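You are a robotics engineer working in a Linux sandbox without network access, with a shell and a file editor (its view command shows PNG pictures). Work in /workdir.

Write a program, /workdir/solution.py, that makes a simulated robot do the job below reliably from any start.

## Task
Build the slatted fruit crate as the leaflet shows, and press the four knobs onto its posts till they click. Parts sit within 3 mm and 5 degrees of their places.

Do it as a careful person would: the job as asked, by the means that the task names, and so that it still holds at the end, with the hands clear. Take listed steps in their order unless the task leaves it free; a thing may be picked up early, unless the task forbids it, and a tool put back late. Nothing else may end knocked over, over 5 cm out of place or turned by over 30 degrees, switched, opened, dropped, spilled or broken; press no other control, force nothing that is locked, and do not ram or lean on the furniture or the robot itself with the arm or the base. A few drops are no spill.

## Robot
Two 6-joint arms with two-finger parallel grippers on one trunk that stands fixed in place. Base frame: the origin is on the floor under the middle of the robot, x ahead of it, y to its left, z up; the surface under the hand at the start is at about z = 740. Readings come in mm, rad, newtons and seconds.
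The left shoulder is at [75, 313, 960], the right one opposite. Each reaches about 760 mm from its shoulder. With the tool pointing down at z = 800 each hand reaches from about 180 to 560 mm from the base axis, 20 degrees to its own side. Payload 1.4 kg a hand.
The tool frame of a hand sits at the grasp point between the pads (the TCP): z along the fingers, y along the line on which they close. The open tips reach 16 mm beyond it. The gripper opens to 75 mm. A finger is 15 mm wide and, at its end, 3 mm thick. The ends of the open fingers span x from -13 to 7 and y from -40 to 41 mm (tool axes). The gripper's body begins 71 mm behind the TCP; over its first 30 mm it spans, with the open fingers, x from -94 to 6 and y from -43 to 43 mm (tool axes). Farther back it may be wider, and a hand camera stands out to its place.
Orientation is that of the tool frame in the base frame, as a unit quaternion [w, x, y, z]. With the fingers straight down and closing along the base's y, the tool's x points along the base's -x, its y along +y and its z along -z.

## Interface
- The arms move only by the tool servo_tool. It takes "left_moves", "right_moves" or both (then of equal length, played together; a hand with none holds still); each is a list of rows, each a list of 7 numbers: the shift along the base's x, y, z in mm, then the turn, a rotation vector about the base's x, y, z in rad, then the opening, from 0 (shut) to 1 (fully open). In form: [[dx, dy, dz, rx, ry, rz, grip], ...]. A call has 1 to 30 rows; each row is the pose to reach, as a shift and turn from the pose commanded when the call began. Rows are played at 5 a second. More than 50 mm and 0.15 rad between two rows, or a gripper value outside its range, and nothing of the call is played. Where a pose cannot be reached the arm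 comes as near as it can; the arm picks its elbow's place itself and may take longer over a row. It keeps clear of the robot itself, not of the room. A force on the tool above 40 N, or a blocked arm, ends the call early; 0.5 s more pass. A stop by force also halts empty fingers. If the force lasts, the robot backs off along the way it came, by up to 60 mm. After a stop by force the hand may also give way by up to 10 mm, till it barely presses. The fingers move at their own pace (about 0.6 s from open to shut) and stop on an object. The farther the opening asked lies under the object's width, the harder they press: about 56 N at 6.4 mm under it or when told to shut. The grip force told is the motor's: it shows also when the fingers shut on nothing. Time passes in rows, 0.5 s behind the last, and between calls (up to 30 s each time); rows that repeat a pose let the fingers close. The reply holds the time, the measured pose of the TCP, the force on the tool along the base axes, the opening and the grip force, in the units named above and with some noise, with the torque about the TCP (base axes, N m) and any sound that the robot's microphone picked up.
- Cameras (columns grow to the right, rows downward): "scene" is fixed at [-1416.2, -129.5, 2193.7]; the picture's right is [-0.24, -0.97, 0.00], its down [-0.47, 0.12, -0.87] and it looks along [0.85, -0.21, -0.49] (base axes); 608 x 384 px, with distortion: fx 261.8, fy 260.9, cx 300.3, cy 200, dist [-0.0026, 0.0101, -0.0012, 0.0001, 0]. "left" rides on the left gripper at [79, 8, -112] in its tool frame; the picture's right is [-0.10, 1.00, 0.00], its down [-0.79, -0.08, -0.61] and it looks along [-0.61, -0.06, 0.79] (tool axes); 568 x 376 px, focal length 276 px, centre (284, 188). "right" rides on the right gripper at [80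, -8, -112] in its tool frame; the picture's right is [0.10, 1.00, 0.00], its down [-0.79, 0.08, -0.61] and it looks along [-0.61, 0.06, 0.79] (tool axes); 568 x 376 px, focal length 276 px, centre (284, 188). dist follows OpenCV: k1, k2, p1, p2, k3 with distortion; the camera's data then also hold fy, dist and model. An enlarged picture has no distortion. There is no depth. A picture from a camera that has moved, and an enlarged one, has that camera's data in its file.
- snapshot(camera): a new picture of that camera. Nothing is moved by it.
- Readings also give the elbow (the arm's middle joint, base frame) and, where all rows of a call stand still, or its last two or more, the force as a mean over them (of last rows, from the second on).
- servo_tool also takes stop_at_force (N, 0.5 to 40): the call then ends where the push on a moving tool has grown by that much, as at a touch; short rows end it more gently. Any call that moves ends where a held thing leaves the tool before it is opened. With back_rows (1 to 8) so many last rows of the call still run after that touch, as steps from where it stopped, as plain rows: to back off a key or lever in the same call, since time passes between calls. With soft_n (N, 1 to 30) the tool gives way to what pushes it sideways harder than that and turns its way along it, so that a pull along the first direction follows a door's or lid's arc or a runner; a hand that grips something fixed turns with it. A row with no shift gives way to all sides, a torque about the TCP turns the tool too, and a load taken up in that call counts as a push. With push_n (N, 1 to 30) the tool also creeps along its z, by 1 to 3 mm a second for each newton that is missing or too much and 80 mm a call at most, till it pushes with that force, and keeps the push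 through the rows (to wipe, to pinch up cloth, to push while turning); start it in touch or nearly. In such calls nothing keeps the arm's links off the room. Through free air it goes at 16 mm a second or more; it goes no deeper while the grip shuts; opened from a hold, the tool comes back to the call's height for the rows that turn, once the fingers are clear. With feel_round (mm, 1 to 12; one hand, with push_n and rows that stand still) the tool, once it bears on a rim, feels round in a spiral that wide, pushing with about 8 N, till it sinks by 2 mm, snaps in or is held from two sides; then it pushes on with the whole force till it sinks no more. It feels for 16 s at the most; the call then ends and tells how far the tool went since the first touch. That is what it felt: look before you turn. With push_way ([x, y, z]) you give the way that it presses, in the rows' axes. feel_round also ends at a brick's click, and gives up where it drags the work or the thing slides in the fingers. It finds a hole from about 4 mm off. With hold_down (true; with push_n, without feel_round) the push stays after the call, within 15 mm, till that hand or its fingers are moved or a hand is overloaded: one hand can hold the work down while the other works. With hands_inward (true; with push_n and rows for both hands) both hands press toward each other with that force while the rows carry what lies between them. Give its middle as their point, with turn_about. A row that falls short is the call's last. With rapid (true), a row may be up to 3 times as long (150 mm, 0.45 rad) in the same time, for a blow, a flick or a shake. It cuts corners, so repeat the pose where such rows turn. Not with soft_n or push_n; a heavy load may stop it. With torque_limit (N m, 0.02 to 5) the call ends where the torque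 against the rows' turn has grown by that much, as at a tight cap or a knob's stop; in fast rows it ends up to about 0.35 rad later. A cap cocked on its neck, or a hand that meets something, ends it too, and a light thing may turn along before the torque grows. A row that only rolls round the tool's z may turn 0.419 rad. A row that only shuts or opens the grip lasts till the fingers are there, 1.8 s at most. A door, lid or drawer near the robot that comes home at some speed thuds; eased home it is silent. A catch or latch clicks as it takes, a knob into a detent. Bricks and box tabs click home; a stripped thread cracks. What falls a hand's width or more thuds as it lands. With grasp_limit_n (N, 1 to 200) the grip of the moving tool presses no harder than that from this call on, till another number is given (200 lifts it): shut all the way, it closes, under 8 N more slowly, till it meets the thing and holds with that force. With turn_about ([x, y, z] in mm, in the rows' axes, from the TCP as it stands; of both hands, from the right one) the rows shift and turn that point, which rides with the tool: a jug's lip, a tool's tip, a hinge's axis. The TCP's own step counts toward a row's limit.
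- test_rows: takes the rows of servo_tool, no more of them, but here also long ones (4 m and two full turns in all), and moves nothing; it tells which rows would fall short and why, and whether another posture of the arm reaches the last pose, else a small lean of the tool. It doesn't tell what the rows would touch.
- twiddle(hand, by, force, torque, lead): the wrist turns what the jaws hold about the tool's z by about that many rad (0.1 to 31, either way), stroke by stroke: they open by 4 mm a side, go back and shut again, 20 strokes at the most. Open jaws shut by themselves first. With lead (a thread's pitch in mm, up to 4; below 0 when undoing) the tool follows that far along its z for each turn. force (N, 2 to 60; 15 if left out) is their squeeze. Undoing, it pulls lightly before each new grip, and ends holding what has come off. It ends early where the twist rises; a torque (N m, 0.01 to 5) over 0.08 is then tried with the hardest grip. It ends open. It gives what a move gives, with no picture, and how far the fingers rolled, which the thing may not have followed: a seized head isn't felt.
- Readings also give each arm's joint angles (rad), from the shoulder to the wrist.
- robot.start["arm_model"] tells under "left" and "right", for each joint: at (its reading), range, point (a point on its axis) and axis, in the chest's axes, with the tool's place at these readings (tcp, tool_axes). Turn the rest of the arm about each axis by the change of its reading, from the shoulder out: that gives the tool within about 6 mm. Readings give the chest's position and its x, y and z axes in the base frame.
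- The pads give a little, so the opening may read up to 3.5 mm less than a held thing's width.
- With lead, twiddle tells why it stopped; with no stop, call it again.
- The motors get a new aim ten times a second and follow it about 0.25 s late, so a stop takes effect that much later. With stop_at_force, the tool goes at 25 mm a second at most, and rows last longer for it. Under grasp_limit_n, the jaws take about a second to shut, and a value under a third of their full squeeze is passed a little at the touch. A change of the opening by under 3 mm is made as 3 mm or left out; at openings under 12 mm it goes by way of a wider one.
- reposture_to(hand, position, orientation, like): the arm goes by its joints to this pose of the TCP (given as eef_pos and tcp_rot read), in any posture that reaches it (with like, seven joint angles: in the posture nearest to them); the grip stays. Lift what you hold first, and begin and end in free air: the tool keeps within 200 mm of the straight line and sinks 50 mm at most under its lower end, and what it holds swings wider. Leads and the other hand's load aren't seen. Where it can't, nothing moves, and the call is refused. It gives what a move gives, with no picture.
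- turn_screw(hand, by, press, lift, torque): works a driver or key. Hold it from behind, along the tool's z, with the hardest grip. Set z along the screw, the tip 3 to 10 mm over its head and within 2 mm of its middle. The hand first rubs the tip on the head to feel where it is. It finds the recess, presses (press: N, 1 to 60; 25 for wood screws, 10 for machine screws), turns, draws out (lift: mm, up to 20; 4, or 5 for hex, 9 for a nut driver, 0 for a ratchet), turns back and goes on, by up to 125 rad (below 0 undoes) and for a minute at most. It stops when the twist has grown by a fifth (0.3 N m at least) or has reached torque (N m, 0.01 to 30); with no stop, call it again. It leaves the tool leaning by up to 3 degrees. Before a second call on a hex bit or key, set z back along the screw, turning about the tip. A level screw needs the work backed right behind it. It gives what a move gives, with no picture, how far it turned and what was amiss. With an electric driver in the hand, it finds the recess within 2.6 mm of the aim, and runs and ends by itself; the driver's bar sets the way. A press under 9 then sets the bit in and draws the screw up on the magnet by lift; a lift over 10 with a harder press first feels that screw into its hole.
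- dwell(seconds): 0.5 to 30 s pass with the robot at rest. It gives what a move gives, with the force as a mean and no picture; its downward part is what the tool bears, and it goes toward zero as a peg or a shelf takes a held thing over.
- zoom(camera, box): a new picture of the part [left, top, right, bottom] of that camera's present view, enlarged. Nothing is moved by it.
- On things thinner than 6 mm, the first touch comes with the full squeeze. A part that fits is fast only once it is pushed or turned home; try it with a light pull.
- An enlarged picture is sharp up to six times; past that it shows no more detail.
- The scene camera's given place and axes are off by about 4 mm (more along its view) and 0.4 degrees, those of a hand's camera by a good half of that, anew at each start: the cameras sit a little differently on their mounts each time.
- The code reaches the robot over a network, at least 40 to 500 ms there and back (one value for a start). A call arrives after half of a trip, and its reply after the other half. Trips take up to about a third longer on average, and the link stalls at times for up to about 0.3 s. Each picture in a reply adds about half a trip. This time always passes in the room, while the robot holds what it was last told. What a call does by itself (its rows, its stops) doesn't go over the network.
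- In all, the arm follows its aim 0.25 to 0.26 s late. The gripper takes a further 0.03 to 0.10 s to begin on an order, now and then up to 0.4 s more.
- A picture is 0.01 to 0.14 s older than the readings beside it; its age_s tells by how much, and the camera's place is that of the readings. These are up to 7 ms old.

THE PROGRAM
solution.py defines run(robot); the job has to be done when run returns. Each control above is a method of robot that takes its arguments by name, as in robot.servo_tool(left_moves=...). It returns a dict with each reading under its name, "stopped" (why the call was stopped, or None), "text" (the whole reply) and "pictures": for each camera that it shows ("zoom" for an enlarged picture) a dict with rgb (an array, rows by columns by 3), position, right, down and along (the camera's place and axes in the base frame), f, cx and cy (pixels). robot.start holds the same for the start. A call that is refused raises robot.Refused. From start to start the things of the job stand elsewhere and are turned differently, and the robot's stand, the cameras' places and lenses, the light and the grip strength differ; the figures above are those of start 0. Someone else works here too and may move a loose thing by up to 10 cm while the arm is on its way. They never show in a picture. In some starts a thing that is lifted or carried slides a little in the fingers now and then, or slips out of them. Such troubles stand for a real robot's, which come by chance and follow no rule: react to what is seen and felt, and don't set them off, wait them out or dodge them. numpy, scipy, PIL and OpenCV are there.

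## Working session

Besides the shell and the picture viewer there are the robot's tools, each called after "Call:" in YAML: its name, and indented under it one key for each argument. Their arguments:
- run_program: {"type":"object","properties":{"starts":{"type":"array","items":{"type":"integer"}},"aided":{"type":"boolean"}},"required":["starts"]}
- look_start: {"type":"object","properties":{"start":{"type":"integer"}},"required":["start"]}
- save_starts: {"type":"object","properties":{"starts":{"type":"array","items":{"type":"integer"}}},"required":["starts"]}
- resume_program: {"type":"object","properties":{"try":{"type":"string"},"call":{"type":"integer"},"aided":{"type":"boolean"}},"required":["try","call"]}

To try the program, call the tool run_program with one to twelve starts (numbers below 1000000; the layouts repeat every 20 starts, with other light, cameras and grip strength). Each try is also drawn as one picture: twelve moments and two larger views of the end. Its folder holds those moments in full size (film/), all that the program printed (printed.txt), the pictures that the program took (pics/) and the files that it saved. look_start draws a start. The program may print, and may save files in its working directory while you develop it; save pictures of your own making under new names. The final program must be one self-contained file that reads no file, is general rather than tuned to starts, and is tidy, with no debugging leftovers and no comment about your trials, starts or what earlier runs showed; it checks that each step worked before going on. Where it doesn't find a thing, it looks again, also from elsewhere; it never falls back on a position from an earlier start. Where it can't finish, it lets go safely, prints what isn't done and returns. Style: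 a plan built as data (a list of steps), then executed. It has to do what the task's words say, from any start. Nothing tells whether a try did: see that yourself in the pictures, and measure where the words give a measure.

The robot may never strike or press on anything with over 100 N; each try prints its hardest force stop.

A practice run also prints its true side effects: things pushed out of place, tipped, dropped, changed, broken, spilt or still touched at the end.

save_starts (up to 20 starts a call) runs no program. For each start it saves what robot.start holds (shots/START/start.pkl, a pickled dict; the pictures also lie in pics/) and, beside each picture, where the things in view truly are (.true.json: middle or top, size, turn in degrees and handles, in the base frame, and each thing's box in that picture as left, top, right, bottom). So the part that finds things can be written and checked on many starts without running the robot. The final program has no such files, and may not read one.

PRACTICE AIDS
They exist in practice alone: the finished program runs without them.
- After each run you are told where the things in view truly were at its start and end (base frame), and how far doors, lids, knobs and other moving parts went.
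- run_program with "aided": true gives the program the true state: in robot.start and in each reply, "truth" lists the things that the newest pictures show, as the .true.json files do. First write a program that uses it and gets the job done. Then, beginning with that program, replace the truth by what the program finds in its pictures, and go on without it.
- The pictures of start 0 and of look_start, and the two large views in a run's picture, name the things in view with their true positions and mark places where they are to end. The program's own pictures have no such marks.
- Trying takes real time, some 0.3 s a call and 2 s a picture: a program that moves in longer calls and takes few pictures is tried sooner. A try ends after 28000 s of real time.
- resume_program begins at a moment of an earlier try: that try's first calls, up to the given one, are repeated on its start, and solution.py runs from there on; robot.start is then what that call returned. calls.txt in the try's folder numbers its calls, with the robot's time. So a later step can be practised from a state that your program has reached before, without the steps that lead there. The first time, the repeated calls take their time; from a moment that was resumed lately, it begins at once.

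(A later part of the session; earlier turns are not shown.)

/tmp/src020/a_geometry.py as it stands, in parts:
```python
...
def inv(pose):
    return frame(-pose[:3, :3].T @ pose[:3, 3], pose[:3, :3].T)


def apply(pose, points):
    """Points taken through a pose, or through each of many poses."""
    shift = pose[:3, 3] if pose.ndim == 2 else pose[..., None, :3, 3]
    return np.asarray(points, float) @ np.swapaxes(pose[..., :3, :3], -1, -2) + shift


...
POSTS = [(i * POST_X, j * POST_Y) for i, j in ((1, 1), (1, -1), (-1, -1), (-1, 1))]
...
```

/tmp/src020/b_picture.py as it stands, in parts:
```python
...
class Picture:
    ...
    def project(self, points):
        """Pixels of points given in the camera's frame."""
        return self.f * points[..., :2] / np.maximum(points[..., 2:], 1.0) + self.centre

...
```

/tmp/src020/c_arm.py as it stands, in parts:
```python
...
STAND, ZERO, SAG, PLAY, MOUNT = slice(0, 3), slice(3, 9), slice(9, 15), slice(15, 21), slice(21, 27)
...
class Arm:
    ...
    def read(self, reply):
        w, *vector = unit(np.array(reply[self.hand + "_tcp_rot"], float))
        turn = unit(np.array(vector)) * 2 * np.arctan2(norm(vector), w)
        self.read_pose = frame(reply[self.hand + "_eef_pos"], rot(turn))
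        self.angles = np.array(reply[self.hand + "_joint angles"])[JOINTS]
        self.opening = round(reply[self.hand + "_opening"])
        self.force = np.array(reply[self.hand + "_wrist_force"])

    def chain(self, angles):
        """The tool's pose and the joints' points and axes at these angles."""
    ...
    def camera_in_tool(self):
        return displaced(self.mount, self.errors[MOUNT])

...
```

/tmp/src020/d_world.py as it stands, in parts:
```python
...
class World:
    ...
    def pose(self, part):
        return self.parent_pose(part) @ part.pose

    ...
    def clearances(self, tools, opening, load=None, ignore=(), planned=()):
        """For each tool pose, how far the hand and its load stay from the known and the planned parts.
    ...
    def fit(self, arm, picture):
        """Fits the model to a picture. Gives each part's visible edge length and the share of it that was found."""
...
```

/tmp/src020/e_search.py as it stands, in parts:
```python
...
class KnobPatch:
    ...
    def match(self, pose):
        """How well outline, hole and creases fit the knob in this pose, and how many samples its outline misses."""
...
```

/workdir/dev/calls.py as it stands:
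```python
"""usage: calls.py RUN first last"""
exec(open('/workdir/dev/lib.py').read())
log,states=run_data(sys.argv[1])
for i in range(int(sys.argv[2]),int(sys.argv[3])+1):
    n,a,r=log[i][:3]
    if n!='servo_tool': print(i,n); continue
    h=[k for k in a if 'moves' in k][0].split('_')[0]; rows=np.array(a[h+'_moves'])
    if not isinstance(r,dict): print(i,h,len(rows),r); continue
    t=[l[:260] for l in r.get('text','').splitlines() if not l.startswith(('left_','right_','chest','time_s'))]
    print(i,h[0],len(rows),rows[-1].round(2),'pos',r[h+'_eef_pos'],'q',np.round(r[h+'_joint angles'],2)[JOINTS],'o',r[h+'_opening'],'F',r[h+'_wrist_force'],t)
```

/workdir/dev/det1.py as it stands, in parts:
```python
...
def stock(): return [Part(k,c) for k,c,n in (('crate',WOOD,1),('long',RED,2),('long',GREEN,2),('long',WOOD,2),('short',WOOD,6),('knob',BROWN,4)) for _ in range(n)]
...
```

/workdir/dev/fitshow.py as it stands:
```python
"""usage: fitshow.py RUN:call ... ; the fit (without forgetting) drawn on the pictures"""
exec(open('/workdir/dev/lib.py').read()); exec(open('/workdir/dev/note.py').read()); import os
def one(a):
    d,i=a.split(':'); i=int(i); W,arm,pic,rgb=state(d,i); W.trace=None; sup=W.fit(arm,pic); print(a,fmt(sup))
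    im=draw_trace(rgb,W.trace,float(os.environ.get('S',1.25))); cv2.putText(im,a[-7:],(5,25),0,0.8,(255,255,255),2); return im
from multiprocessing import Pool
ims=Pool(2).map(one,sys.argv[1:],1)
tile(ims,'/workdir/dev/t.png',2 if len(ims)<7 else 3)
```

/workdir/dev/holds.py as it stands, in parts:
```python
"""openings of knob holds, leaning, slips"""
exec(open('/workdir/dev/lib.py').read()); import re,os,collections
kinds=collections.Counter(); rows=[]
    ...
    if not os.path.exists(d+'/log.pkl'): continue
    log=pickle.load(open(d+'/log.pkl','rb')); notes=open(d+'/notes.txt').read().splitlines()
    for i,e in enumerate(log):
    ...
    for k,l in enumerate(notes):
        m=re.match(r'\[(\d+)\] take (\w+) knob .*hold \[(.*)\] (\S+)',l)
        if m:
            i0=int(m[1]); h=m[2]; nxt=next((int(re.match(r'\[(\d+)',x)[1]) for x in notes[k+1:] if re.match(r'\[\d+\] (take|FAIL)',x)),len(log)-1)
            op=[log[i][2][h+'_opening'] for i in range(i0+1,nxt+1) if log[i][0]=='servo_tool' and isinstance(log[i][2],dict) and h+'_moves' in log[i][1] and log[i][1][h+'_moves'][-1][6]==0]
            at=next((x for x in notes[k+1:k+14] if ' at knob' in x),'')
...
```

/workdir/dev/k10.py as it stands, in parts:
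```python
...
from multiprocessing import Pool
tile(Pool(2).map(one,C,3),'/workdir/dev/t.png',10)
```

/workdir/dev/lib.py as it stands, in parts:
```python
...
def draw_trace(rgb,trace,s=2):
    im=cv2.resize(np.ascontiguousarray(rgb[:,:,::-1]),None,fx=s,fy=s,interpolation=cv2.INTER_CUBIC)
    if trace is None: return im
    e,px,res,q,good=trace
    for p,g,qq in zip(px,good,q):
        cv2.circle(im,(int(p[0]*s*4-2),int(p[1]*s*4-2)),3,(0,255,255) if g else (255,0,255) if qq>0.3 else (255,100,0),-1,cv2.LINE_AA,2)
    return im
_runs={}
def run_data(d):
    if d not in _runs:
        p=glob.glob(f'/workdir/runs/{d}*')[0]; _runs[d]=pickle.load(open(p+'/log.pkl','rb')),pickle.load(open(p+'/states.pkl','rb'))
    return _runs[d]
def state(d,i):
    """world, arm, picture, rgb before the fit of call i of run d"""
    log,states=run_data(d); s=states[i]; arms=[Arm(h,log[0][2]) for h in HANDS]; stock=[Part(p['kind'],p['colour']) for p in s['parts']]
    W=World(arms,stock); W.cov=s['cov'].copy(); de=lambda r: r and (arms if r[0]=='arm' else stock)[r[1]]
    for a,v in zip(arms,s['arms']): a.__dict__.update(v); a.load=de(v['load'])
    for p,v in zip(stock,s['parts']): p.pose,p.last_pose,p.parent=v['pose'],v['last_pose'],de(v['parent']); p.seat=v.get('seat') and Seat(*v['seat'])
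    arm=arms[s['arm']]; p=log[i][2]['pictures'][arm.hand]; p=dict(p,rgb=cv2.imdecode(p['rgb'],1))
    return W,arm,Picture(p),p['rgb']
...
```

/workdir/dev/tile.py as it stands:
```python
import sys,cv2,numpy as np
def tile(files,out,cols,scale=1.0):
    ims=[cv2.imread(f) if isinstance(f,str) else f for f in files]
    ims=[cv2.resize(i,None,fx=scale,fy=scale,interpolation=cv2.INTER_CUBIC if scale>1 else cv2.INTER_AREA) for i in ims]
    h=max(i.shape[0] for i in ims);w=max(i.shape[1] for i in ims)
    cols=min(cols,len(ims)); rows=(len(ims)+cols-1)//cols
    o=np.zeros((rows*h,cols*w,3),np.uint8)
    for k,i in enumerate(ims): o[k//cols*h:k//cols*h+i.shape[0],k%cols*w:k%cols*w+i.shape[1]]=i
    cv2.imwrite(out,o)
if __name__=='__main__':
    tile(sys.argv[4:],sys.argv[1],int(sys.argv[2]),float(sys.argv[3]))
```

```bash
cd /workdir && export OMP_NUM_THREADS=1 OPENBLAS_NUM_THREADS=1 && grep -h "mount" runs/020_*/notes.txt | cut -c1-150; cat > /tmp/b.py <<'E'
exec(open('/workdir/dev/lib.py').read()); import re,os
ims=[]
for d in sorted(glob.glob('/workdir/runs/020_*')+glob.glob('/workdir/runs/019_*')):
    notes=open(d+'/notes.txt').read().splitlines(); name=os.path.basename(d)
    for k,l in enumerate(notes):
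        m=re.match(r'\[(\d+)\] take (\w+) knob .*hold \[(.*)\] (\S+)',l)
        if m and float(m[4]) in (0.45,0.6):
            at=next((j for j in range(k+1,k+14) if ' at knob' in notes[j]),None)
            if at is None: continue
            i=int(re.match(r'\[(\d+)',notes[at])[1]); log,states=run_data(name)
            j=min(x for x in states if x>i)
            W,arm,pic,rgb=state(name,j); W.fit(arm,pic)
            if arm.load is None: continue
            op=log[j-1][2][arm.hand+'_opening']
            print(name,j,arm.hand,m[4],'open',op,'knob in tool',arm.load.pose[:3,3].round(1),'mount',arm.errors[MOUNT][:3].round(1), notes[at][-40:])
            px=pic.project(apply(inv(arm.camera_in_tool()),[(0,0,5)]))[0].astype(int)
            im=draw_trace(rgb,None,1); c=im[px[1]-50:px[1]+50,px[0]-50:px[0]+50]; c=cv2.resize((255*(c/255)**0.5).astype(np.uint8),None,fx=2.6,fy=2.6,interpolation=cv2.INTER_CUBIC)
            cv2.putText(c,f'{name[-3:]}:{j} {m[4]} {op}',(3,18),0,0.55,(0,255,255),2); ims.append(c)
    _runs.clear()
tile(ims,'/workdir/dev/t.png',6)
E
python3 /tmp/b.py
```

```text
[9] mount [ 3.35 -1.52 -1.05] (array([213.7, 164.2, 361.8, 152.7]), array([5.4, 3.8, 2.2, 5.2]), np.float64(3.2))
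[18] mount [-0.12 -0.8  -2.05] (array([210.8, 146.9, 361.1, 158.6]), array([ 2.7, -1.8,  0.7, -2.8]), np.float64(1.4))
[9] mount [ 0.19  0.1  -1.14] (array([208.8, 159.4, 359. , 146.7]), array([ 0.5, -1.1, -0.8, -0.6]), np.float64(0.3))
[18] mount [-0.03  0.14  0.15] (array([208.1, 149.6, 360.8, 161.9]), array([-0.4,  0.3, -0.2, -0.1]), np.float64(0.1))
[9] mount [ 3.95 -2.68 -4.12] (array([218.2, 162.3, 362.6, 148.9]), array([9.7, 2.4, 2.9, 2. ]), np.float64(8.1))
[18] mount [2.08 1.   0.16] (array([206.1, 151.5, 357.2, 164.7]), array([-1.8,  3.5, -3.2,  3.9]), np.float64(1.2))
[9] mount [ 0.59 -0.98 -2.67] (array([211.6, 157.7, 360.1, 146.6]), array([ 3.5, -3. ,  0.7, -1. ]), np.float64(3.5))
[18] mount [ 4.57  0.56 -2.93] (array([209.8, 153. , 356. , 165.3]), array([ 1.1,  5.1, -5.3,  4.8]), np.float64(5.6))
[9] mount [ 2.71 -0.4  -1.98] (array([212.2, 163.7, 359.1, 150. ]), array([ 3.4,  3.2, -0.7,  2.2]), np.float64(3.3))
[18] mount [1.62 0.99 1.66] (array([204.8, 153. , 358. , 165.3]), array([-2.7,  4.8, -2.1,  4.1]), np.float64(1.3))
[9] mount [2.9  0.22 0.12] (array([209.4, 165.5, 358.7, 152.6]), array([ 1.2,  5.5, -0.9,  5.2]), np.float64(1.7))
[18] mount [ 2.2  -0.82 -0.81] (array([210.8, 151.9, 360.4, 164.8]), array([ 2.5,  3.2, -0.1,  3.1]), np.float64(1.1))
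[9] mount [3.08 2.05 0.69] (array([205.7, 165.7, 355.6, 155.1]), array([-2.8,  5.3, -4.5,  7.7]), np.float64(4.9))
[18] mount [ 2.81 -1.71  0.77] (array([212. , 155.8, 362.9, 166.9]), array([3.7, 6.9, 2.3, 5.3]), np.float64(3.0))
[9] mount [ 3.15  2.28 -2.76] (array([205.9, 162.5, 352. , 151.1]), array([-1.4,  2.3, -6.7,  3.8]), np.float64(4.8))
[18] mount [0.01 1.06 1.73] (array([204.6, 150.2, 358.9, 161.9]), array([-3.2,  2.2, -1.2,  1.1]), np.float64(1.7))
[9] mount [ 1.87  0.3  -1.37] (array([209.4, 162.2, 358.1, 149. ]), array([ 1.2,  2.1, -1.7,  1.7]), np.float64(1.3))
[18] mount [ 2.08 -0.11 -2.19] (array([209.3, 149.9, 357.9, 162.4]), array([ 1.7,  1.6, -2.1,  1.1]), np.float64(1.7))
[9] mount [ 4.39  0.19 -0.87] (array([210.9, 166. , 358.2, 154.6]), array([ 2.5,  6.1, -1.6,  7.6]), np.float64(4.1))
[18] mount [ 0.33  1.11 -0.23] (array([206.2, 148.5, 358. , 162.6]), array([-2.2, -0.5, -2.6,  0.9]), np.float64(1.4))
[9] mount [1.73 2.35 0.92] (array([204.7, 164.6, 355.5, 151.3]), array([-4.1,  4.8, -4.9,  4.2]), np.float64(1.9))
[18] mount [ 0.45 -0.14 -0.48] (array([209.2, 149. , 360.9, 161.9]), array([ 0.6,  0.4, -0.2,  0.2]), np.float64(0.1))
[9] mount [-0.32 -0.13  6.43] (array([204.2, 165.1, 362.5, 153.4]), array([-3.2,  5.6,  3.6,  6.8]), np.float64(9.3))
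[18] mount [1.39 0.13 0.35] (array([207.9, 150. , 359.8, 163.5]), array([-0.2,  2.5, -0.9,  3.2]), np.float64(0.8))
019_start503 568 right 0.45 open 22.8 knob in tool [1.5 0.1 9.5] mount [ 2.1 -1.5  0. ] t knob [ 1.5 -1.  -4. ] [-0.1 -0.1 -0.2]
019_start503 598 right 0.6 open 22.4 knob in tool [1.3 0.1 7.2] mount [ 2.1 -1.5 -0. ] t knob [-0.5  0.7  0.6] [-0.  -0.2  0.2]
019_start503 630 left 0.6 open 22.4 knob in tool [ 1.6 -0.1  9.1] mount [-0.4  0.3 -0.3] t knob [ 0.1  0.3 -0.5] [ 0.  -0.1  0.1]
019_start505 475 left 0.6 open 22.6 knob in tool [ 1.  -0.  10.2] mount [ 1.8 -0.7 -0.7] t knob [ 0.6 -0.9  0.1] [-0.2 -0.1  0.1]
019_start505 539 right 0.6 open 22.6 knob in tool [3.5 0.1 8.6] mount [ 1.4 -0.5 -1.5] t knob [-1.8  0.3 -0.3] [-0.   0.2  0.1]
019_start507 560 right 0.45 open 22.6 knob in tool [ 0.5  0.2 10.4] mount [ 0.5 -1.8  3.4] t knob [-1.5  1.  -1.3] [-0.1  0.  -0.2]
019_start507 651 left 0.45 open 22.6 knob in tool [ 2.3 -0.1  8. ] mount [-0.5  2.4  0.4] t knob [-0.5  0.1  0.9] [ 0.1 -0.   0.1]
019_start509 465 right 0.6 open 22.3 knob in tool [1.7 0.2 9.2] mount [ 0.2  0.9 -1.9] t knob [-1.3  0.7  0.3] [ 0.1 -0.  -0.3]
019_start513 555 left 0.6 open 22.9 knob in tool [ 0.9 -0.1 10.3] mount [-1.2  0.1  0.8]   at knob [ 0.4  2.1 -2. ] [0.1 0.1 0.4]
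019_start513 592 left 0.45 open 22.9 knob in tool [ 1.4 -0.1  7.4] mount [-1.1  0.1  0.5] t knob [-0.6 -1.2  1.3] [-0.1 -0.3 -0.2]
019_start515 513 right 0.45 open 22.8 knob in tool [0.6 0.1 9.6] mount [ 4.5 -0.1 -5.7] t knob [-0.4  0.8  0.3] [ 0.1  0.2 -0. ]
019_start516 494 right 0.6 open 23.0 knob in tool [0.2 0.1 9.2] mount [-1.6  2.8  7.1]   at knob [0.9 0.  0.6] [-0.2 -0.3  0.1]
019_start516 556 right 0.45 open 22.8 knob in tool [0.2 0.1 7.7] mount [-1.5  2.8  6.6] t knob [ 0.8 -1.5 -0.3] [-0.2 -0.2 -0.1]
019_start517 459 left 0.6 open 22.6 knob in tool [ 0.3 -0.   9.9] mount [ 0.   0.2 -0.5]   at knob [ 0.5 -0.6  0. ] [0.  0.5 0.1]
019_start517 529 left 0.6 open 23.0 knob in tool [ 2.8 -0.1  9.2] mount [ 0.1  0.3 -1.3] t knob [-0.9 -0.6 -1. ] [-0.3 -0.3 -0.2]
019_start519 415 right 0.6 open 22.8 knob in tool [1.8 0.1 9.8] mount [ 0.4  0.1 -2.9]   at knob [-0.4  0.1 -0.1] [0.  0.1 0.1]
019_start519 475 left 0.45 open 22.4 knob in tool [ 3.7 -0.1 10. ] mount [1.4 2.2 0.3] t knob [-2.2  0.4 -1. ] [-0.   0.3 -0.1]
020_start601 422 left 0.45 open 23.0 knob in tool [ 1.6 -0.1  9.9] mount [ 2.9 -1.5 -1.2] t knob [-1.  -1.1  0. ] [-0.3 -0.   0.2]
020_start601 466 right 0.6 open 22.3 knob in tool [1.1 0.2 8.6] mount [-2.6 -0.6  3.4]   at knob [0.1 0.2 1. ] [ 0.3  0.3 -0.1]
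020_start602 470 right 0.6 open 22.9 knob in tool [1.4 0.1 8.9] mount [-0.7 -0.3  0.7]   at knob [-0.3 -0.   0.1] [0.3 0.1 0.2]
020_start603 1380 left 0.6 open 22.6 knob in tool [ 1.5  0.  10. ] mount [ 2.7 -2.9 -3.6] 7]   at knob [0.7 1.  0.1] [0.3 0.2 0.5]
020_start604 467 left 0.6 open 22.9 knob in tool [ 0.5 -0.   8.5] mount [-0.8  0.6 -3.2] t knob [-0.6 -0.7  1.2] [ 0.2 -0.   0.1]
020_start604 534 left 0.6 open 22.6 knob in tool [ 1.6 -0.1  8.8] mount [-0.8  0.6 -3.3]   at knob [0.3 0.  0.7] [ 0.2 -0.1 -0.2]
020_start606 419 left 0.6 open 22.7 knob in tool [ 1.7 -0.1  9.4] mount [ 2.3 -1.  -2.4] t knob [-0.5 -3.1  0.2] [ 0.1 -0.1  0.1]
020_start606 451 right 0.45 open 22.9 knob in tool [0.1 0.1 8.2] mount [0.6 1.7 1.7] t knob [-1.4  0.2  0.9] [ 0.  -0.2  0.1]
020_start607 460 right 0.6 open 22.6 knob in tool [1.9 0.2 9.7] mount [ 1.2 -1.1 -0.4]   at knob [-0.9  1.3 -0.3] [0.  0.2 0.1]
020_start607 545 left 0.45 open 22.6 knob in tool [1.9 0.  8. ] mount [1.4 0.2 0.1]   at knob [-1.1 -0.3  0.2] [0.1 0.  0.1]
020_start609 415 right 0.6 open 23.0 knob in tool [0.6 0.1 9.2] mount [-0.1  1.  -0.4] t knob [-0.2  0.9  0.6] [ 0.  -0.1 -0.2]
020_start610 490 left 0.6 open 22.6 knob in tool [ 2.2 -0.1  9.5] mount [ 0.2  0.5 -1.1] t knob [-1.2 -0.3 -0.6] [ 0.2 -0.2  0.1]
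020_start610 543 right 0.45 open 22.9 knob in tool [-0.1  0.1  8.7] mount [ 1.7 -0.3 -2.2] t knob [-0.6  0.3 -3.9] [-0.5  0.3  0.1]
020_start611 502 left 0.6 open 22.8 knob in tool [ 2.7 -0.1 10.2] mount [ 3.2  0.7 -0. ] t knob [-0.3  1.8 -1.1] [ 0.  -0.2  0.2]
020_start611 566 left 0.45 open 22.8 knob in tool [ 0.3 -0.1  7.8] mount [ 3.2  0.7 -0.6]   at knob [0.7 0.3 1.6] [-0.1 -0.  -0.3]
020_start612 444 left 0.45 open 22.4 knob in tool [1.9 0.  9.5] mount [-0.4  2.2 -0.1] t knob [-1.2 -0.9  0.3] [ 0.1  0.4 -0.1]
020_start612 472 left 0.6 open 22.4 knob in tool [ 3.7 -0.   8.8] mount [-0.4  2.2 -0.5] t knob [-1.3 -0.9 -0.3] [ 0.  -0.2 -0.3]
020_start614 510 right 0.6 open 21.2 knob in tool [1.  0.2 8.8] mount [ 4.7  3.9 -9. ]   at knob [1.1 0.3 0.2] [-0.  -0.2 -0.2]
```

View /workdir/dev/t.png

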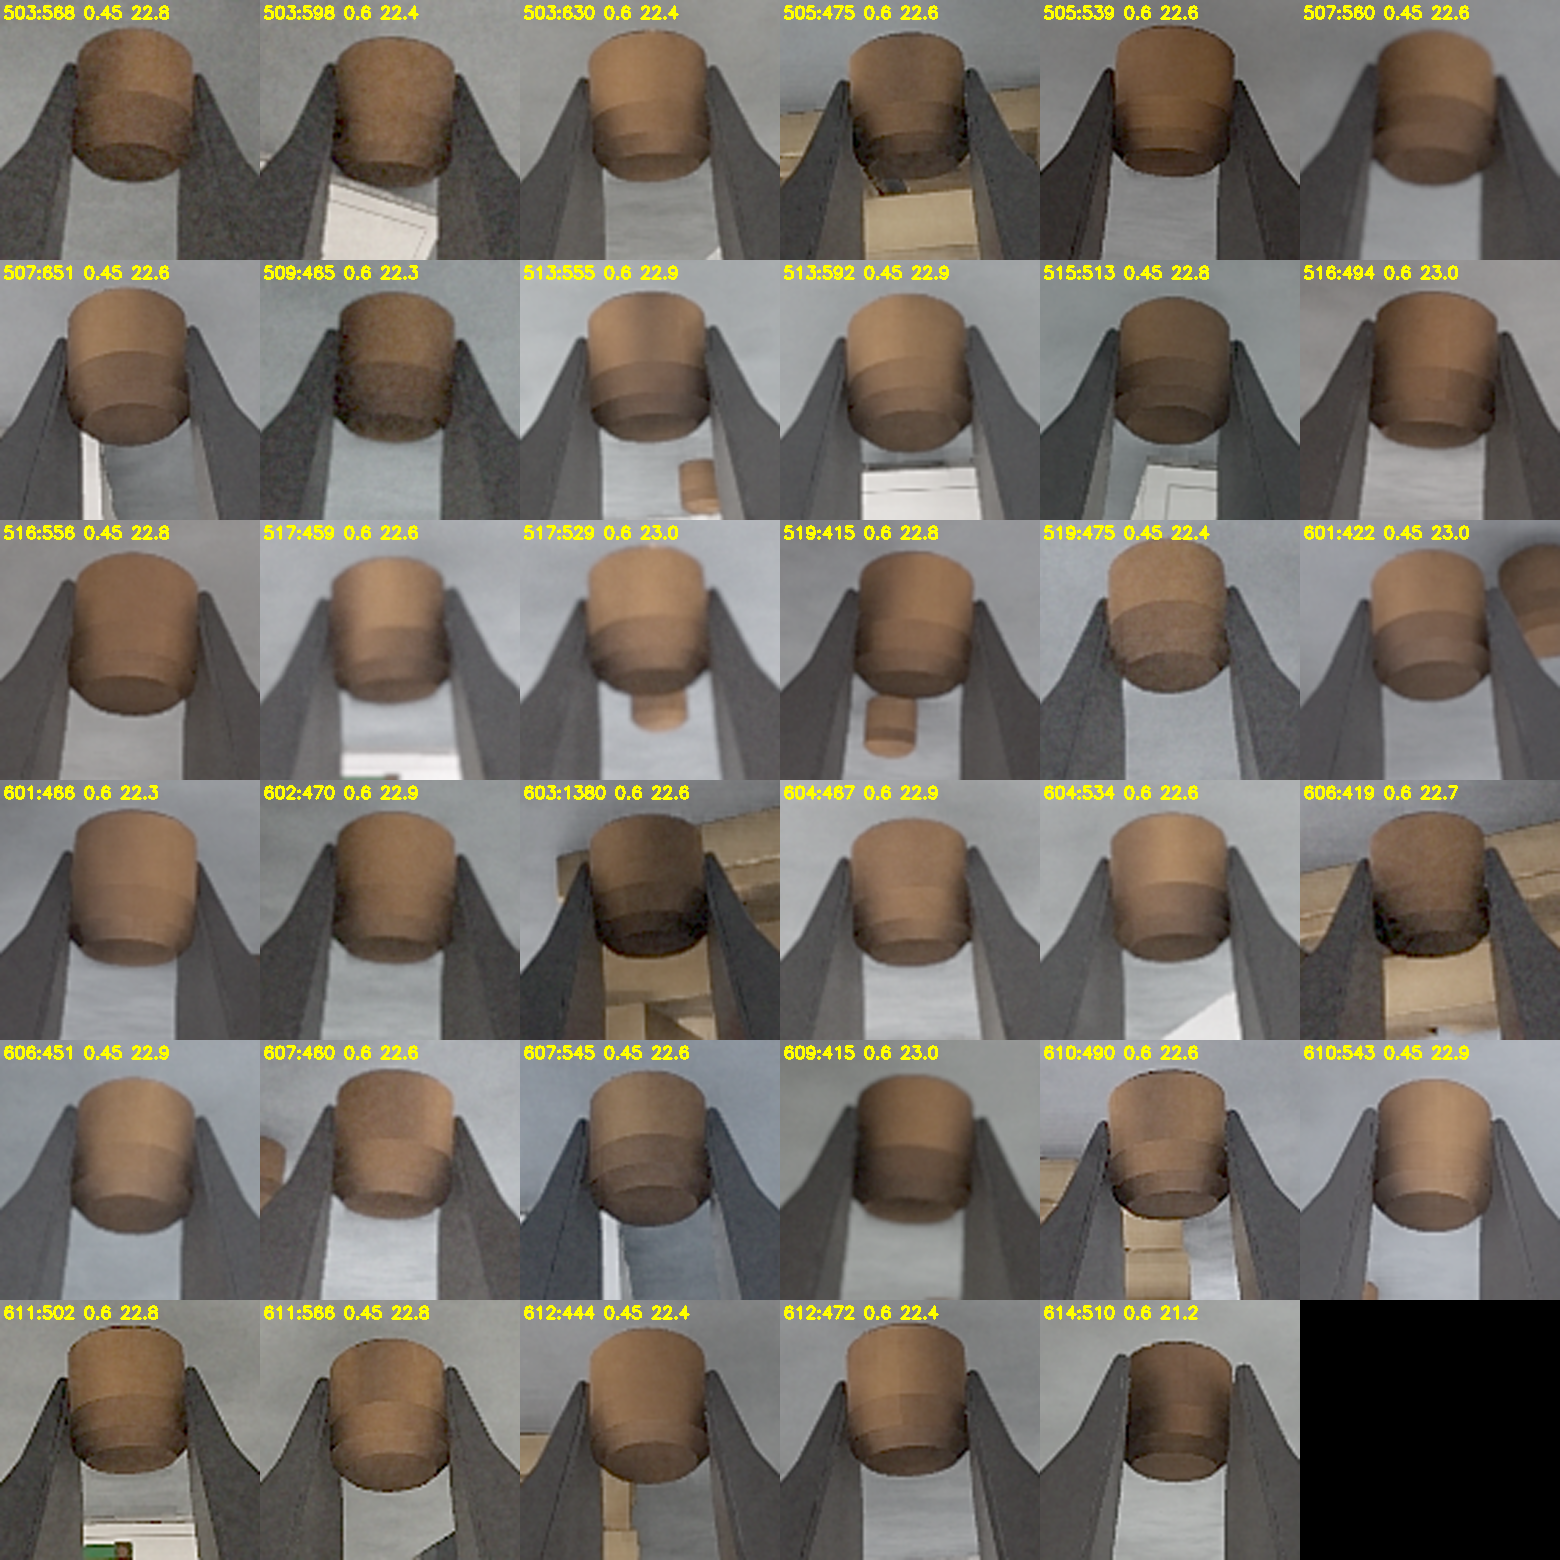

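```bash
cd /workdir && export OMP_NUM_THREADS=1 OPENBLAS_NUM_THREADS=1 && cat > /tmp/c.py <<'E'
exec(open('/workdir/dev/lib.py').read()); import re,os
for d in sorted(glob.glob('/workdir/runs/020_*')+glob.glob('/workdir/runs/019_*')):
    states=pickle.load(open(d+'/states.pkl','rb')); ks=sorted(states); out=[]
    for a in (0,1):
        e=np.array([states[k]['arms'][a]['errors'][MOUNT][:3] for k in ks]); v=np.array([-0.61,(-0.06,0.06)[a],0.79])
        al=e@v; out.append(np.r_[al[0],al[[len(al)//4,len(al)//2,-1]]-al[0]].round(1))
    print(d[-12:],*out)
E
python3 /tmp/c.py; sed -n '/^\[1429\] take/,/^\[1448\]/p;/^\[1593\] take/,$p' runs/020_start603/notes.txt | cut -c1-140 | grep -v "line up\|press \[" | head -120; python3 dev/calls.py 020_start603 1636 1642 | cut -c1-420
```

```text
019_start500 [-0.9 -0.2  0.2  0.2] [-5.7 -2.9 -3.2 -3. ]
019_start503 [-0.4  0.6  0.6  0.2] [-2.2  0.4  0.8  0.7]
019_start505 [-2.1  0.7  0.5  0.3] [-2.2 -0.2 -0.2  0.1]
019_start507 [-0.7  1.6  1.2  1.2] [0.7 1.2 2.1 1.4]
019_start508 [-0.9  1.2  1.   0.5] [-1.9  0.5  0.4  0.5]
019_start509 [-1.5  0.8  0.8  0.9] [-0.4  0.4 -0.  -0.7]
019_start513 [0.1 1.9 1.8 1. ] [-5.4  0.7  0.1  0.3]
019_start515 [-0.3  1.2  0.8  0.9] [-7.5  0.6  0.6  0.2]
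019_start516 [2.9 0.2 0.6 0.5] [4.9 1.9 1.8 1.3]
019_start517 [-0.8  0.4  0.7 -0.4] [-3.9  0.2  0.7  0.7]
019_start518 [-2.5  1.2  1.3  1. ] [-4.3  0.1  0.2  0.2]
019_start519 [-1.1  0.8  0.7  0.7] [-3.2  0.3  0.5  0.5]
020_start601 [-2.8  0.6  0.3 -0.1] [-1.6  5.3  6.1  5.5]
020_start602 [-1.   1.1  1.2  1.3] [0.1 0.4 0.8 0.6]
020_start603 [-5.5  0.4  1.3  1.1] [-1.1  1.9  1.8  1.9]
020_start604 [-2.4  0.3  0.5  0.2] [-5.1  1.1  0.9  0.7]
020_start606 [-3.2 -0.1 -0.2 -0.4] [0.4 1.6 0.8 0.5]
020_start607 [-1.7  1.4  1.2  0.9] [-2.   0.6  0.9  0.6]
020_start608 [-1.5  1.1  0.7  0.1] [-1.2  0.4  1.   0.8]
020_start609 [-4.2  0.5  0.6  0.7] [ 1.4  1.1 -0.8 -1.4]
020_start610 [-2.2  1.1  1.3  1. ] [-3.   1.1  0.7  0.2]
020_start611 [-3.4  1.6  1.4  0.8] [-0.3 -1.3 -1.3 -1.1]
020_start612 [-0.5  0.8  0.9  0.3] [-0.7  1.1  0.4  0.2]
020_start614 [5.3 1.2 0.6 0.5] [ -0.6  -9.9 -10.8  -8.9]
[1429] take left knob [193. -67. 752.] hold [3. 0. 8.] -0.25
[1433]   look l [ 1.4  0.1 -2.3] c73 l100 l100 s96 s78
[1435]   look l [-0.4 -0.8 -3.4] c89 l100 k60
[1437] amiss {knob: array([62.67,  0.  ])}
[1437] gone {knob: array([62.67,  0.  ])}
[1437]   look l [ 0.3 -0.6 -1.8] c100
[1437] FAIL four knobs: the knob is no longer where it was
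[1442]   found knob [192. -68. 752.] -24.0 
[1442]   look r [-1.3 -0.5 -1.2] c74 l92 l99 s98 s100 s95 s86 s85 k100
[1444] amiss {knob: array([96.3,  0. ])}
[1444] gone {knob: array([96.3,  0. ])}
[1444]   look r [ 0.2 -2.3 -0.8] c78 l92 l99 s84 s98 s93 s63 s83 k91
[1446]   found knob [196. -68. 752.] -24.0 
[1446]   odds [193. -68. 752.] [0. 0. 1.] 78
[1446]   look r [-0.2 -2.6  1.2] c80 l98 l100 s88 k95 k100
[1447] short of the goal [-11.35   3.4   -2.34   0.04  -0.01  -0.3 ]
[1448]   odds [194. -68. 752.] [0. 0. 1.] 48
[1593] take left knob [194. -67. 752.] hold [3. 0. 8.] -0.25
[1597]   look l [ 0.3  0.3 -1.6] 
[1599] amiss {knob: array([68.07,  0.38])}
[1599] gone {knob: array([68.02,  0.38])}
[1599]   look l [-0.2 -0.1  0.7] 
[1599] FAIL four knobs: the knob is no longer where it was
[1604]   found knob [192. -66. 752.] 22.0 
[1604]   look r [ 0.2 -0.3 -1.9] c73 l92 l93 s86 s100 s93 s91 s94 k100 k100
[1606] amiss {knob: array([96.08,  0.  ])}
[1606] gone {knob: array([96.08,  0.  ])}
[1606]   look r [ 0.4 -1.6 -1.3] c48 l89 l100 s91 s98 s98 s78 s79 k94 k81
[1608]   found knob [195. -67. 752.] 22.0 
[1608]   odds [194. -67. 752.] [ 0. -0.  1.] 65
[1608]   look r [ 0.4 -1.8 -0.3] c81 l100 l93 s100 s86 k98
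[1609] short of the goal [-9.34  3.99 -3.46  0.05 -0.01 -0.27]
[1610]   odds [194. -67. 752.] [ 0. -0.  1.] 60
[1610]   look r [ 0.8 -0.8 -1.2] c66 l86 l75 l100 s87 s73 s100 s74 s81 s85 k100 k100
[1610] crate place [460.    40.     0.63] cost 1.27 []
[1610] pull left [-116.   80.  142.] to [460.  40.] 36.0
[1614]   look l [-0.   0.6 -1.3] c93 l97 l98 s100 s97 k98
[1616]   look l [-0.6  0.4 -1.1] c82 l95 l97 s98 s100
[1618]   look l [-0.6  0.5 -1.1] c85 l100 l96 s100 s99
[1618]   at crate [-0.6 -0.1  0.7] [-0.2 -0.2  0. ]
[1623]   look l [-1.3  3.  -1.4] c80 l96 l97 l100 s98 s99 k100 k100
[1623] crate place [452.75  27.13   0.54] cost 0.00 []
[1623] take left knob [194. -67. 752.] hold [4. 0. 8.] -0.45
[1627]   look l [ 1.8 -0.6 -3.6] 
[1629]   look l [ 0.3  0.4 -1.4] 
[1631]   look l [ 0.1 -0.2 -0.9] 
[1631]   at knob [-0.   1.  -2.9] [0.4 0.  0.1]
[1635]   look l [-0.  -0.3 -0.8] 
[1635] set down knob [250. 180. 752.] -9.0
[1639]   look l [ 0.7  0.3 -2.2] l100
[1640] stopped: stopped in row 3 (left hand): the arm was blocked; the commanded pose is now the measured one []
[1643] amiss {knob: array([52.67,  0.  ])}
[1643] gone {knob: array([52.67,  0.  ])}
[1643]   look l [ 0.3  0.6 -2.5] c94 l100 l96 s89
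[1647]   found knob [260. 206. 752.] 15.0 [0.97 0.26 0.  ]
[1647]   look l [-0.2 -0.1 -0.6] c76 l100 k86
[1649]   odds [261. 207. 752.] [1.  0.3 0. ] 12
[1649]   look l [-0.4 -0.1 -0.7] c80 l79 l100 k99
[1651]   odds [261. 206. 752.] [1.  0.3 0. ] 83
[1651]   look l [-0.3  1.  -1.5] c85 l90 l98 l100 s89 k98 k100
[1651] take left knob [261. 206. 752.] hold [-8.  0.  5.] 0.97
[1653]   look l [ 0.1  1.4 -2.8] c87 l100 l100 k98
[1655]   look l [-0.   0.3 -1.9] c89 k96
[1657]   look l [ 0.8 -0.  -1.3] c88 k89
[1657]   at knob [-0.1  1.  -0.3] [-0.2  0.1 -0.2]
[1660]   look l [-0.   1.  -2.1] c90
[1660] set down knob [340. 220. 752.] 30.0
[1664]   look l [-1.8  0.1 -0.3] c64 l75 l99 l71 s95 s73
[1668]   found knob [332. 213. 752.] 30.0 
[1668]   odds [334. 214. 752.] [-0. -0.  1.] 66
[1668]   look l [-1.5  0.3 -0.8] c77 l97 l94 l90 s93 s100 s48 k97
[1670]   odds [334. 215. 752.] [-0.  0.  1.] 94
[1670]   look l [-0.7 -0.7 -1. ] c87 l85 l99 l96 l92 s100 k100 k94
[1670] take left knob [334. 215. 752.] hold [1. 0. 8.] 0.0
[1672]   odds [335. 215. 752.] [-0.  0.  1.] 118
[1672]   look l [-0.1 -0.3 -1.2] c93 l100 l98 l90 l100 l100 s90 k100
[1674]   odds [335. 215. 752.] [-0.  0.  1.] 92
[1674]   look l [ 0.5  0.7 -1.5] c83 l100 l100 k100
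[1676]   odds [335. 215. 752.] [-0.  0.  1.] 71
[1676]   look l [ 0.9  0.3 -1.4] c96 l100 k100
[1676]   at knob [-1.3 -0.3 -0.1] [ 0.1 -0.2 -0. ]
[1679]   look l [ 0.2  0.2 -2.1] c80 l100 l100
[1683]   look l [-0.4  0.2 -1.6] c67 l86 l100 l99 l97 l76 s86 s37 s91 k97
[1685]   look l [0.1 0.1 0.2] c63 l80 l100 l100 l97 l65 s88 s40 s90 k97
[1687]   look l [ 0.3 -0.3 -1.3] c68 l84 l99 l100 l100 l88 s88 s36 s90 k99
[1687] entered [ 0.4  0.4 -8.5] [-0.5 -0.7  0.1] None
[1691] stopped: None ['heard: snap']
[1691] pressed True [ 3.  -4.5  8.5] [ 0.4  1.3 -2. ]
[1695]   look l [ 0.4 -0.1 -2. ] c63 l85 l99 l96 l100 l55 s85 s82 s39 s99 k98 k91
[1695] seated knob [-0.1  0.3 -1. ] [-0.   0.2  0. ] [62.33  0.91]
1636 l 7 [-20.9   56.63 144.28   0.     0.     0.     0.  ] pos [171.9, -14.2, 939.0] q [0.94 0.56 1.43 1.44 1.2  0.94] o 22.6 F [-0.2, 0.2, -1.5] ["left joints allow a turn about the tool's z of: [3.142, -1.047]", 'head pan, tilt: [-0.141, 1.079]']
1637 l 7 [ 37.7  214.97  -3.27  -0.    -0.01  -0.14   0.  ] pos [210.6, 201.3, 937.0] q [0.4  0.23 1.92 1.44 1.46 0.29] o 22.6 F [-3.6, 1.1, -1.3] ["left joints allow a turn about the tool's z of: [2.443, -1.745]", 'head pan, tilt: [-0.141, 1.079]']
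1638 l 7 [  41.    -26.84 -142.85   -0.      0.     -0.      0.  ] pos [250.6, 175.5, 793.5] q [0.43 0.68 1.91 1.   1.45 0.31] o 22.6 F [-3.2, 1.9, 1.8] ["left joints allow a turn about the tool's z of: [2.443, -1.745]", 'head pan, tilt: [-0.141, 1.079]']
1639 snapshot
1640 l 5 [ -1.03  -1.56 -28.58  -0.01   0.01  -0.     0.  ] pos [252.1, 174.7, 789.3] q [0.43 0.69 1.91 0.99 1.45 0.31] o 22.6 F [-0.5, 1.0, 0.9] ["left joints allow a turn about the tool's z of: [2.443, -1.745]", 'the left forearm leant on something, up to 14 N', 'head pan, tilt: [-0.141, 1.079]', 'stops so far: 1', 'stopped in row 3 (left hand): the arm was blocked; the commanded pose is now the measured one']
1641 l 3 [0.   0.   0.   0.   0.   0.   0.48] pos [252.2, 174.7, 789.4] q [0.43 0.69 1.91 0.99 1.45 0.31] o 35.4 F [-1.0, -0.1, 1.0] ["left joints allow a turn about the tool's z of: [2.443, -1.745]", 'head pan, tilt: [-0.141, 1.079]', 'stops so far: 1']
1642 l 4 [-0.02 -0.02 54.77 -0.    0.    0.    0.48] pos [252.7, 174.7, 843.5] q [0.43 0.56 1.86 1.16 1.45 0.31] o 35.4 F [4.3, -1.0, -1.7] ["left joints allow a turn about the tool's z of: [2.443, -1.745]", 'head pan, tilt: [-0.141, 1.079]', 'stops so far: 1']
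```

```bash
cd /workdir && export OMP_NUM_THREADS=1 OPENBLAS_NUM_THREADS=1 && cat > /tmp/d.py <<'E'
exec(open('/workdir/dev/lib.py').read())
W,arm,pic,rgb=state('020_start603',1639)
q=np.array([0.43,0.69,1.91,0.99,1.45,0.31]); T,pts,ax=arm.chain(q); print(T,pts,ax,sep='\n'); print('in tool',apply(inv(T),pts)); print(arm.upper,arm.fore,arm.link,arm.wrist,arm.limits)
print([ (p,W.pose(p)[:3,3].round(0)) for p in W.parts if p.kind in('knob','crate')]); print(apply(W.stock[0].pose,[(x,y,139) for x,y in POSTS]))
print(W.clearances([T],24))
log,states=run_data('020_start614'); v=np.array([-0.61,0.06,0.79]); prev=None
for k in sorted(states):
    e=states[k]['arms'][1]['errors']; al=e[MOUNT][:3]@v
    if prev is None or abs(al-prev)>0.25: print(k,states[k]['arm'],round(al,2),e[STAND],e[ZERO]*100,e[MOUNT][3:]*100)
    prev=al
E
python3 /tmp/d.py; head -60 runs/020_start614/notes.txt | cut -c1-150
```

```text
[[ -0.89   0.1   -0.44 250.64]
 [  0.08   0.99   0.07 175.85]
 [  0.45   0.03  -0.89 788.55]
 [  0.     0.     0.     1.  ]]
[[  59.9   300.    919.1 ]
 [  78.02  291.66  960.  ]
 [ 230.84  221.57 1163.54]
 [ 392.4   147.53  984.55]
 [ 395.52  146.05  900.78]
 [ 347.59  163.34  886.31]]
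[[ 0.    0.   -1.  ]
 [ 0.42  0.91  0.  ]
 [ 0.42  0.91  0.  ]
 [ 0.42  0.91  0.  ]
 [ 0.82 -0.38 -0.43]
 [ 0.44 -0.07  0.89]]
in tool [[ 237.75  108.36  -23.91]
 [ 239.19  103.04  -69.08]
 [ 188.37   54.31 -323.52]
 [ -41.15   -8.49 -239.9 ]
 [ -81.42  -12.06 -166.43]
 [ -43.81   -0.02 -131.13]]
264.00267044103884 252.23112416985896 73.99654299542249 [ -43.81   -0.02 -166.43] [[-2.58  3.02]
 [-1.54  2.06]
 [ 0.03  3.05]
 [-1.54  1.54]
 [ 0.03  3.11]
 [-2.06  2.06]]
[(crate, array([454.,  25., 740.])), (knob, array([594.,  14., 877.])), (knob, array([249., 181., 783.])), (knob, array([513., 152., 876.])), (knob, array([ 395., -103.,  876.]))]
[[ 512.44  151.82  879.  ]
 [ 593.17   13.68  879.  ]
 [ 394.6  -102.37  879.  ]
 [ 313.87   35.77  879.01]]
[15.26]
20 1 -0.56 [0. 0. 0.] [0. 0. 0. 0. 0. 0.] [ 0.06  0.05 -0.11]
22 1 -3.68 [ 0.   -0.   -1.14] [-0.01  0.73  0.61  1.24 -0.06 10.58] [-1.87  2.75  3.27]
24 1 -5.32 [ 0.   -0.   -4.85] [-0.1  -2.04  2.09  2.03 -0.5   7.69] [-2.1   3.51  3.63]
26 1 -7.77 [ 0.   -0.   -3.16] [-0.19  0.24  1.02  0.41 -0.7   4.07] [-2.4   4.25  4.03]
28 1 -8.27 [ 0.  -0.  -3.5] [-0.2   0.73  0.62  0.43 -0.42  3.95] [-2.44  4.31  4.1 ]
30 1 -8.92 [ 0.   -0.   -2.45] [-0.25 -0.5   2.3   0.42 -0.75  2.57] [-1.13  4.42  4.42]
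33 0 -9.71 [ 0.   -0.   -3.55] [-0.28  0.05  1.8   1.26 -2.45  2.02] [-0.67  4.11  4.56]
59 1 -10.45 [ -0.04  -2.39 -10.47] [-0.33 -0.73  0.08  3.16 -1.83  1.76] [-0.88  4.4   4.13]
176 0 -10.86 [ -0.21  -2.87 -12.27] [-0.5   1.21 -2.28  5.67 -2.13  0.38] [-0.07  3.36  4.85]
211 1 -11.34 [ -0.26  -3.15 -12.66] [-0.5   1.37 -2.54  5.68 -2.04  0.91] [-0.22  3.44  4.33]
483 1 -11.28 [ 0.19 -1.71 -9.63] [-0.7   1.16 -1.22  3.88 -2.6   1.45] [-0.67  3.64  3.46]
497 1 -10.41 [ 0.23 -1.61 -8.95] [-0.73  0.76 -1.03  3.73 -2.81  1.32] [-0.55  3.72  3.53]
501 1 -10.14 [ 0.24 -1.64 -8.8 ] [-0.75  0.71 -1.01  3.82 -2.7   1.25] [-0.53  3.67  3.58]
[9] mount [-0.32 -0.13  6.43] (array([204.2, 165.1, 362.5, 153.4]), array([-3.2,  5.6,  3.6,  6.8]), np.float64(9.3))
[18] mount [1.39 0.13 0.35] (array([207.9, 150. , 359.8, 163.5]), array([-0.2,  2.5, -0.9,  3.2]), np.float64(0.8))
[20]   found long green slat [ 486. -207.  749.] 0.0 
[20]   found long red slat [ 528. -326.  749.] 2.0 
[20]   found long plain slat [ 502. -288.  749.] 2.0 
[20]   found knob [ 349. -143.  752.] 160.0 
[20]   found knob [396. 300. 752.] 85.0 
[20]   found knob [424. 227. 752.] 71.0 
[20]   found knob [ 433. -127.  752.] 161.0 
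[20] gone {knob: array([101.  ,   0.61]), knob: array([89.16,  0.54])}
[20]   look r [-8.7 12.5  2.3] l99 l99 l93 k100 k100
[22]   found long green slat [ 427. -666.  749.] 160.0 
[22]   found long red slat [ 427. -479.  749.] 176.0 
[22]   found knob [387. -34. 752.] 118.0 
[22]   found knob [ 343. -383.  752.] 156.0 
[22] gone {knob: array([88.34,  0.54])}
[22]   look r [-10.5  -1.    2.7] l98 l99 l96 k100 l98 l98 k100
[24]   found knob [ 663. -159.  752.] 54.0 
[24] gone {knob: array([115.17,   0.36])}
[24]   look r [-1.5 -8.6  0.4] l99 l99 l99 l100 l97
[26]   found knob [428. 287. 752.] 89.0 
[26] gone {knob: array([116.19,   0.51])}
[26]   look r [ 2.5  1.1 -0.1] l100 l90 l98 k100 k100
[28]   found long plain slat [ 474. -396.  749.] 172.0 
[28]   found knob [ 820. -173.  752.] 29.0 
[28] gone {knob: array([115.21,   0.39])}
[28]   look r [ -2.2 -11.4  -2.5] l100 l96 l87 l60 l98
[29] short of the goal [-10.88  -9.74   0.07  -0.01   0.05  -0.  ]
[30]   found knob [ 660. -149.  752.] 160.0 
[30] gone {knob: array([89.07,  0.33])}
[30]   look r [-6.4 -0.5 -9.4] l96 l100 l93 l91 l98
[33] amiss {long green slat: array([375.35,   0.43])}
[33] gone {long green slat: array([376.08,   0.43])}
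[33]   found knob [447.  39. 752.] 84.0 
[33] gone {knob: array([97.44,  0.45])}
[33]   look l [6.4 8.8 1.6] l77 l53 l53 l100 l78 k100
[35]   found crate [553. -43. 740.] 174.0 
[35]   found short plain slat [494. 293. 749.] 176.0 
[35]   found short plain slat [476. 231. 749.] -177.0 
[35]   found knob [400. 137. 752.] 57.0 
[35]   look l [ 5.4 -1.3  1. ] k100 k100 c83 s94 s97 k100
[37]   look l [ 1.5 -0.8  0.1] s93 s93 k100
[39]   look l [-1.5  1.6 -2.6] c100 l79 l45 l64 l97 l84 s100 k100
[41]   found short plain slat [542. 173. 749.] -2.0 
[41]   found short plain slat [601. 418. 749.] -178.0 
[41]   found short plain slat [552. 128. 749.] 178.0 
[41]   found short plain slat [552.  77. 749.] 179.0 
[41]   look l [-1.4  2.8  1.4] s100 s100 k100 s99 s97 s67 s100
[43]   look l [ 0.5 -3.9 -2.1] c49 s99 s99 s95 s97 s87 s87 k100
[46]   found long green slat [ 463. -667.  749.] 163.0 
[46]   look r [-0.6 -3.  -0.6] l99 l99
[46] crate place [460.   -80.     3.95] cost 2.51 [long green slat, short plain slat, knob, knob]
[46] take right long green slat [ 461. -225.  749.] hold [-65.   0.  10.] 0.0
[48]   odds [ 345. -148.  752.] [0. 0. 1.] 132
[48]   look r [ 4.3 -3.5 -2.8] c90 l100 l100 l100 l100 l86 s94 k100 k100
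[50]   odds [ 345. -148.  752.] [0. 0. 1.] 103
[50]   look r [ 2.5  0.  -1.7] c94 l100 l99 l100 l93 l100 s20 k100
[52]   odds [ 345. -148.  752.] [0. 0. 1.] 122
[52]   look r [ 1.  -0.6 -1. ] c89 l98 l100 l100 l90 l90 k100
[52]   at long green slat [-0.9  0.7 -0.6] [ 0.  0. -0.]
```

```bash
cd /workdir && export OMP_NUM_THREADS=1 OPENBLAS_NUM_THREADS=1 && S=1 python3 dev/fitshow.py 020_start603:{1433,1435,1437,1444,1597,1599,1606,1629,1639}; cat src/b_picture.py
```

```text
# ---------------------------------------------------------------- pictures

# log(R/G), log(B/G) and log brightness of each colour's lit face, relative to the table
SHADES = np.array([(0, 0, -0.2), (0.25, -0.44, 0.15), (0.42, -0.40, -0.4),
                   (1.15, -0.18, -0.45), (-0.75, -0.53, -0.7), (0, 0, -1.2)])


def lookup(image, pixels):
    """Bilinear samples of an image at pixels (rows x columns x 2)."""
    return cv2.remap(image, (pixels - 0.5).astype(np.float32), None, cv2.INTER_LINEAR,
                     borderMode=cv2.BORDER_REPLICATE)


class Picture:
    """A hand camera's picture, with its colours measured against the grey of the table."""

    def __init__(self, data, grey=None):
        self.f, self.centre = data["f"], np.array([data["cx"], data["cy"]])
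        self.read_pose = frame(data["position"], rot(rotvec(np.array([data[k] for k in ("right", "down", "along")]).T)))
        rgb = data["rgb"]
        if data.get("dist") is not None:
            lens = np.array([[self.f, 0, data["cx"]], [0, data.get("fy", self.f), data["cy"]], [0, 0, 1]])
            ideal = np.array([[self.f, 0, data["cx"]], [0, self.f, data["cy"]], [0, 0, 1]])
            rgb = cv2.undistort(rgb, lens, np.array(data["dist"], float), None, ideal)
        self.size = np.array(rgb.shape[1::-1])
        self.rgb = cv2.GaussianBlur(rgb.astype(np.float32), (0, 0), 0.6)
        logs = np.log(self.rgb + 8)
        shades = np.dstack([logs[..., 0] - logs[..., 1], logs[..., 2] - logs[..., 1], logs.mean(2)])
        if grey is None:
            table = (norm(shades[..., :2]) < 0.22) & (shades[..., 2] > 4.3) & (shades[..., 2] < 5.15)
            grey = np.median(shades[table], axis=0) if table.sum() > 500 else np.array([0, 0, 4.8])
        self.grey = grey
        self.shades = (shades - grey).astype(np.float32)
        red, blue, _ = cv2.split(cv2.GaussianBlur(self.shades, (0, 0), 0.7))
        is_red = np.clip((red - 0.55) / 0.25, 0, 1)
        is_green = np.clip((-red - blue - 0.35) / 0.4, 0, 1) * (red < -0.1) * (blue < -0.05)
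        is_wood = np.clip((-blue - 0.16) / 0.14, 0, 1) * (red > 0.03) * (1 - is_red)
        none = np.zeros_like(red)
        self.maps = np.stack([none, is_wood, is_wood, is_red, is_green, none])

    def project(self, points):
        """Pixels of points given in the camera's frame."""
        return self.f * points[..., :2] / np.maximum(points[..., 2:], 1.0) + self.centre

    def rays(self, pixels):
        slopes = (np.asarray(pixels, float) - self.centre) / self.f
        return unit(np.concatenate([slopes, np.ones_like(slopes[..., :1])], axis=-1))

    def contains(self, pixels, margin=0):
        return ((pixels >= margin) & (pixels < self.size - margin)).all(-1)

    def cover(self, solids, pose, margin):
        """Mask of solids whose frame has the given pose in the camera's frame, grown by margin pixels."""
        mask = np.zeros(self.size[::-1], np.uint8)
        for solid in solids:
            points = apply(pose, np.vstack([solid.corners, solid.points]))
            points = points[points[:, 2] > 15]
            if len(points) > 2:
                outline = cv2.convexHull(np.clip(self.project(points), -9000, 9000).astype(np.int32))
                cv2.fillConvexPoly(mask, outline, 1)
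        size = 2 * int(margin) + 1
        return cv2.dilate(mask, cv2.getStructuringElement(cv2.MORPH_ELLIPSE, (size, size))).astype(bool)

    def profiles(self, edges, pixels, span):
        """Along each model edge point's normal, in half pixels: the colours, and how like that edge the picture is."""
        line = pixels[:, None] + np.arange(-span - 2, span + 2.1, 0.5)[:, None] * edges.normal[:, None]
        along = (edges.normal[:, ::-1] * (1, -1))[:, None]
        shades, rgb = (sum(lookup(image, line + k * along) for k in (-1, 0, 1)) / 3
                       for image in (self.shades, self.rgb))
        inner, outer = shades[:, :-8], shades[:, 8:]
        expected = edges.outside - edges.inside
        weighted = expected * edges.trust
        contrast = ((outer - inner) * weighted[:, None]).sum(2) / (expected * weighted).sum(1)[:, None]
        slack = 0.12 + 0.3 * norm(edges.inside[:, :2])
        misfit = norm(inner[..., :2] - edges.inside[:, None, :2]) / slack[:, None]
        return rgb, np.tanh(1.3 * contrast) * np.exp(-0.5 * misfit ** 2)

    def find_edges(self, edges, pixels, reach):
        """For each model edge point, the offset along its normal to the real edge, and how well that matches."""
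        span = int(np.ceil(reach.max())) + 2
        rgb, quality = self.profiles(edges, pixels, span)
        offsets = np.arange(-span, span + 0.1, 0.5)
        nearness = np.exp(-0.8 * (offsets / reach[:, None]) ** 2) * (np.abs(offsets) <= reach[:, None])
        best, rows = (quality * nearness).argmax(1), np.arange(len(pixels))

        direction = unit(rgb[rows, best + 8] - rgb[rows, best])
        slope = ((rgb[:, 2:] - rgb[:, :-2]) * direction[:, None]).sum(2)
        window = best[:, None] + np.arange(7)
        peak = np.clip(window[rows, slope[rows[:, None], window].argmax(1)], 1, slope.shape[1] - 2)
        before, top, after = (slope[rows, peak + k] for k in (-1, 0, 1))
        fine = np.clip((after - before) / np.maximum(2 * (2 * top - before - after), 1e-3), -1, 1)
        return -span - 2 + 0.5 * (peak + 1 + fine), np.clip(quality[rows, best], 0, 1) * (top > 1.5)
```

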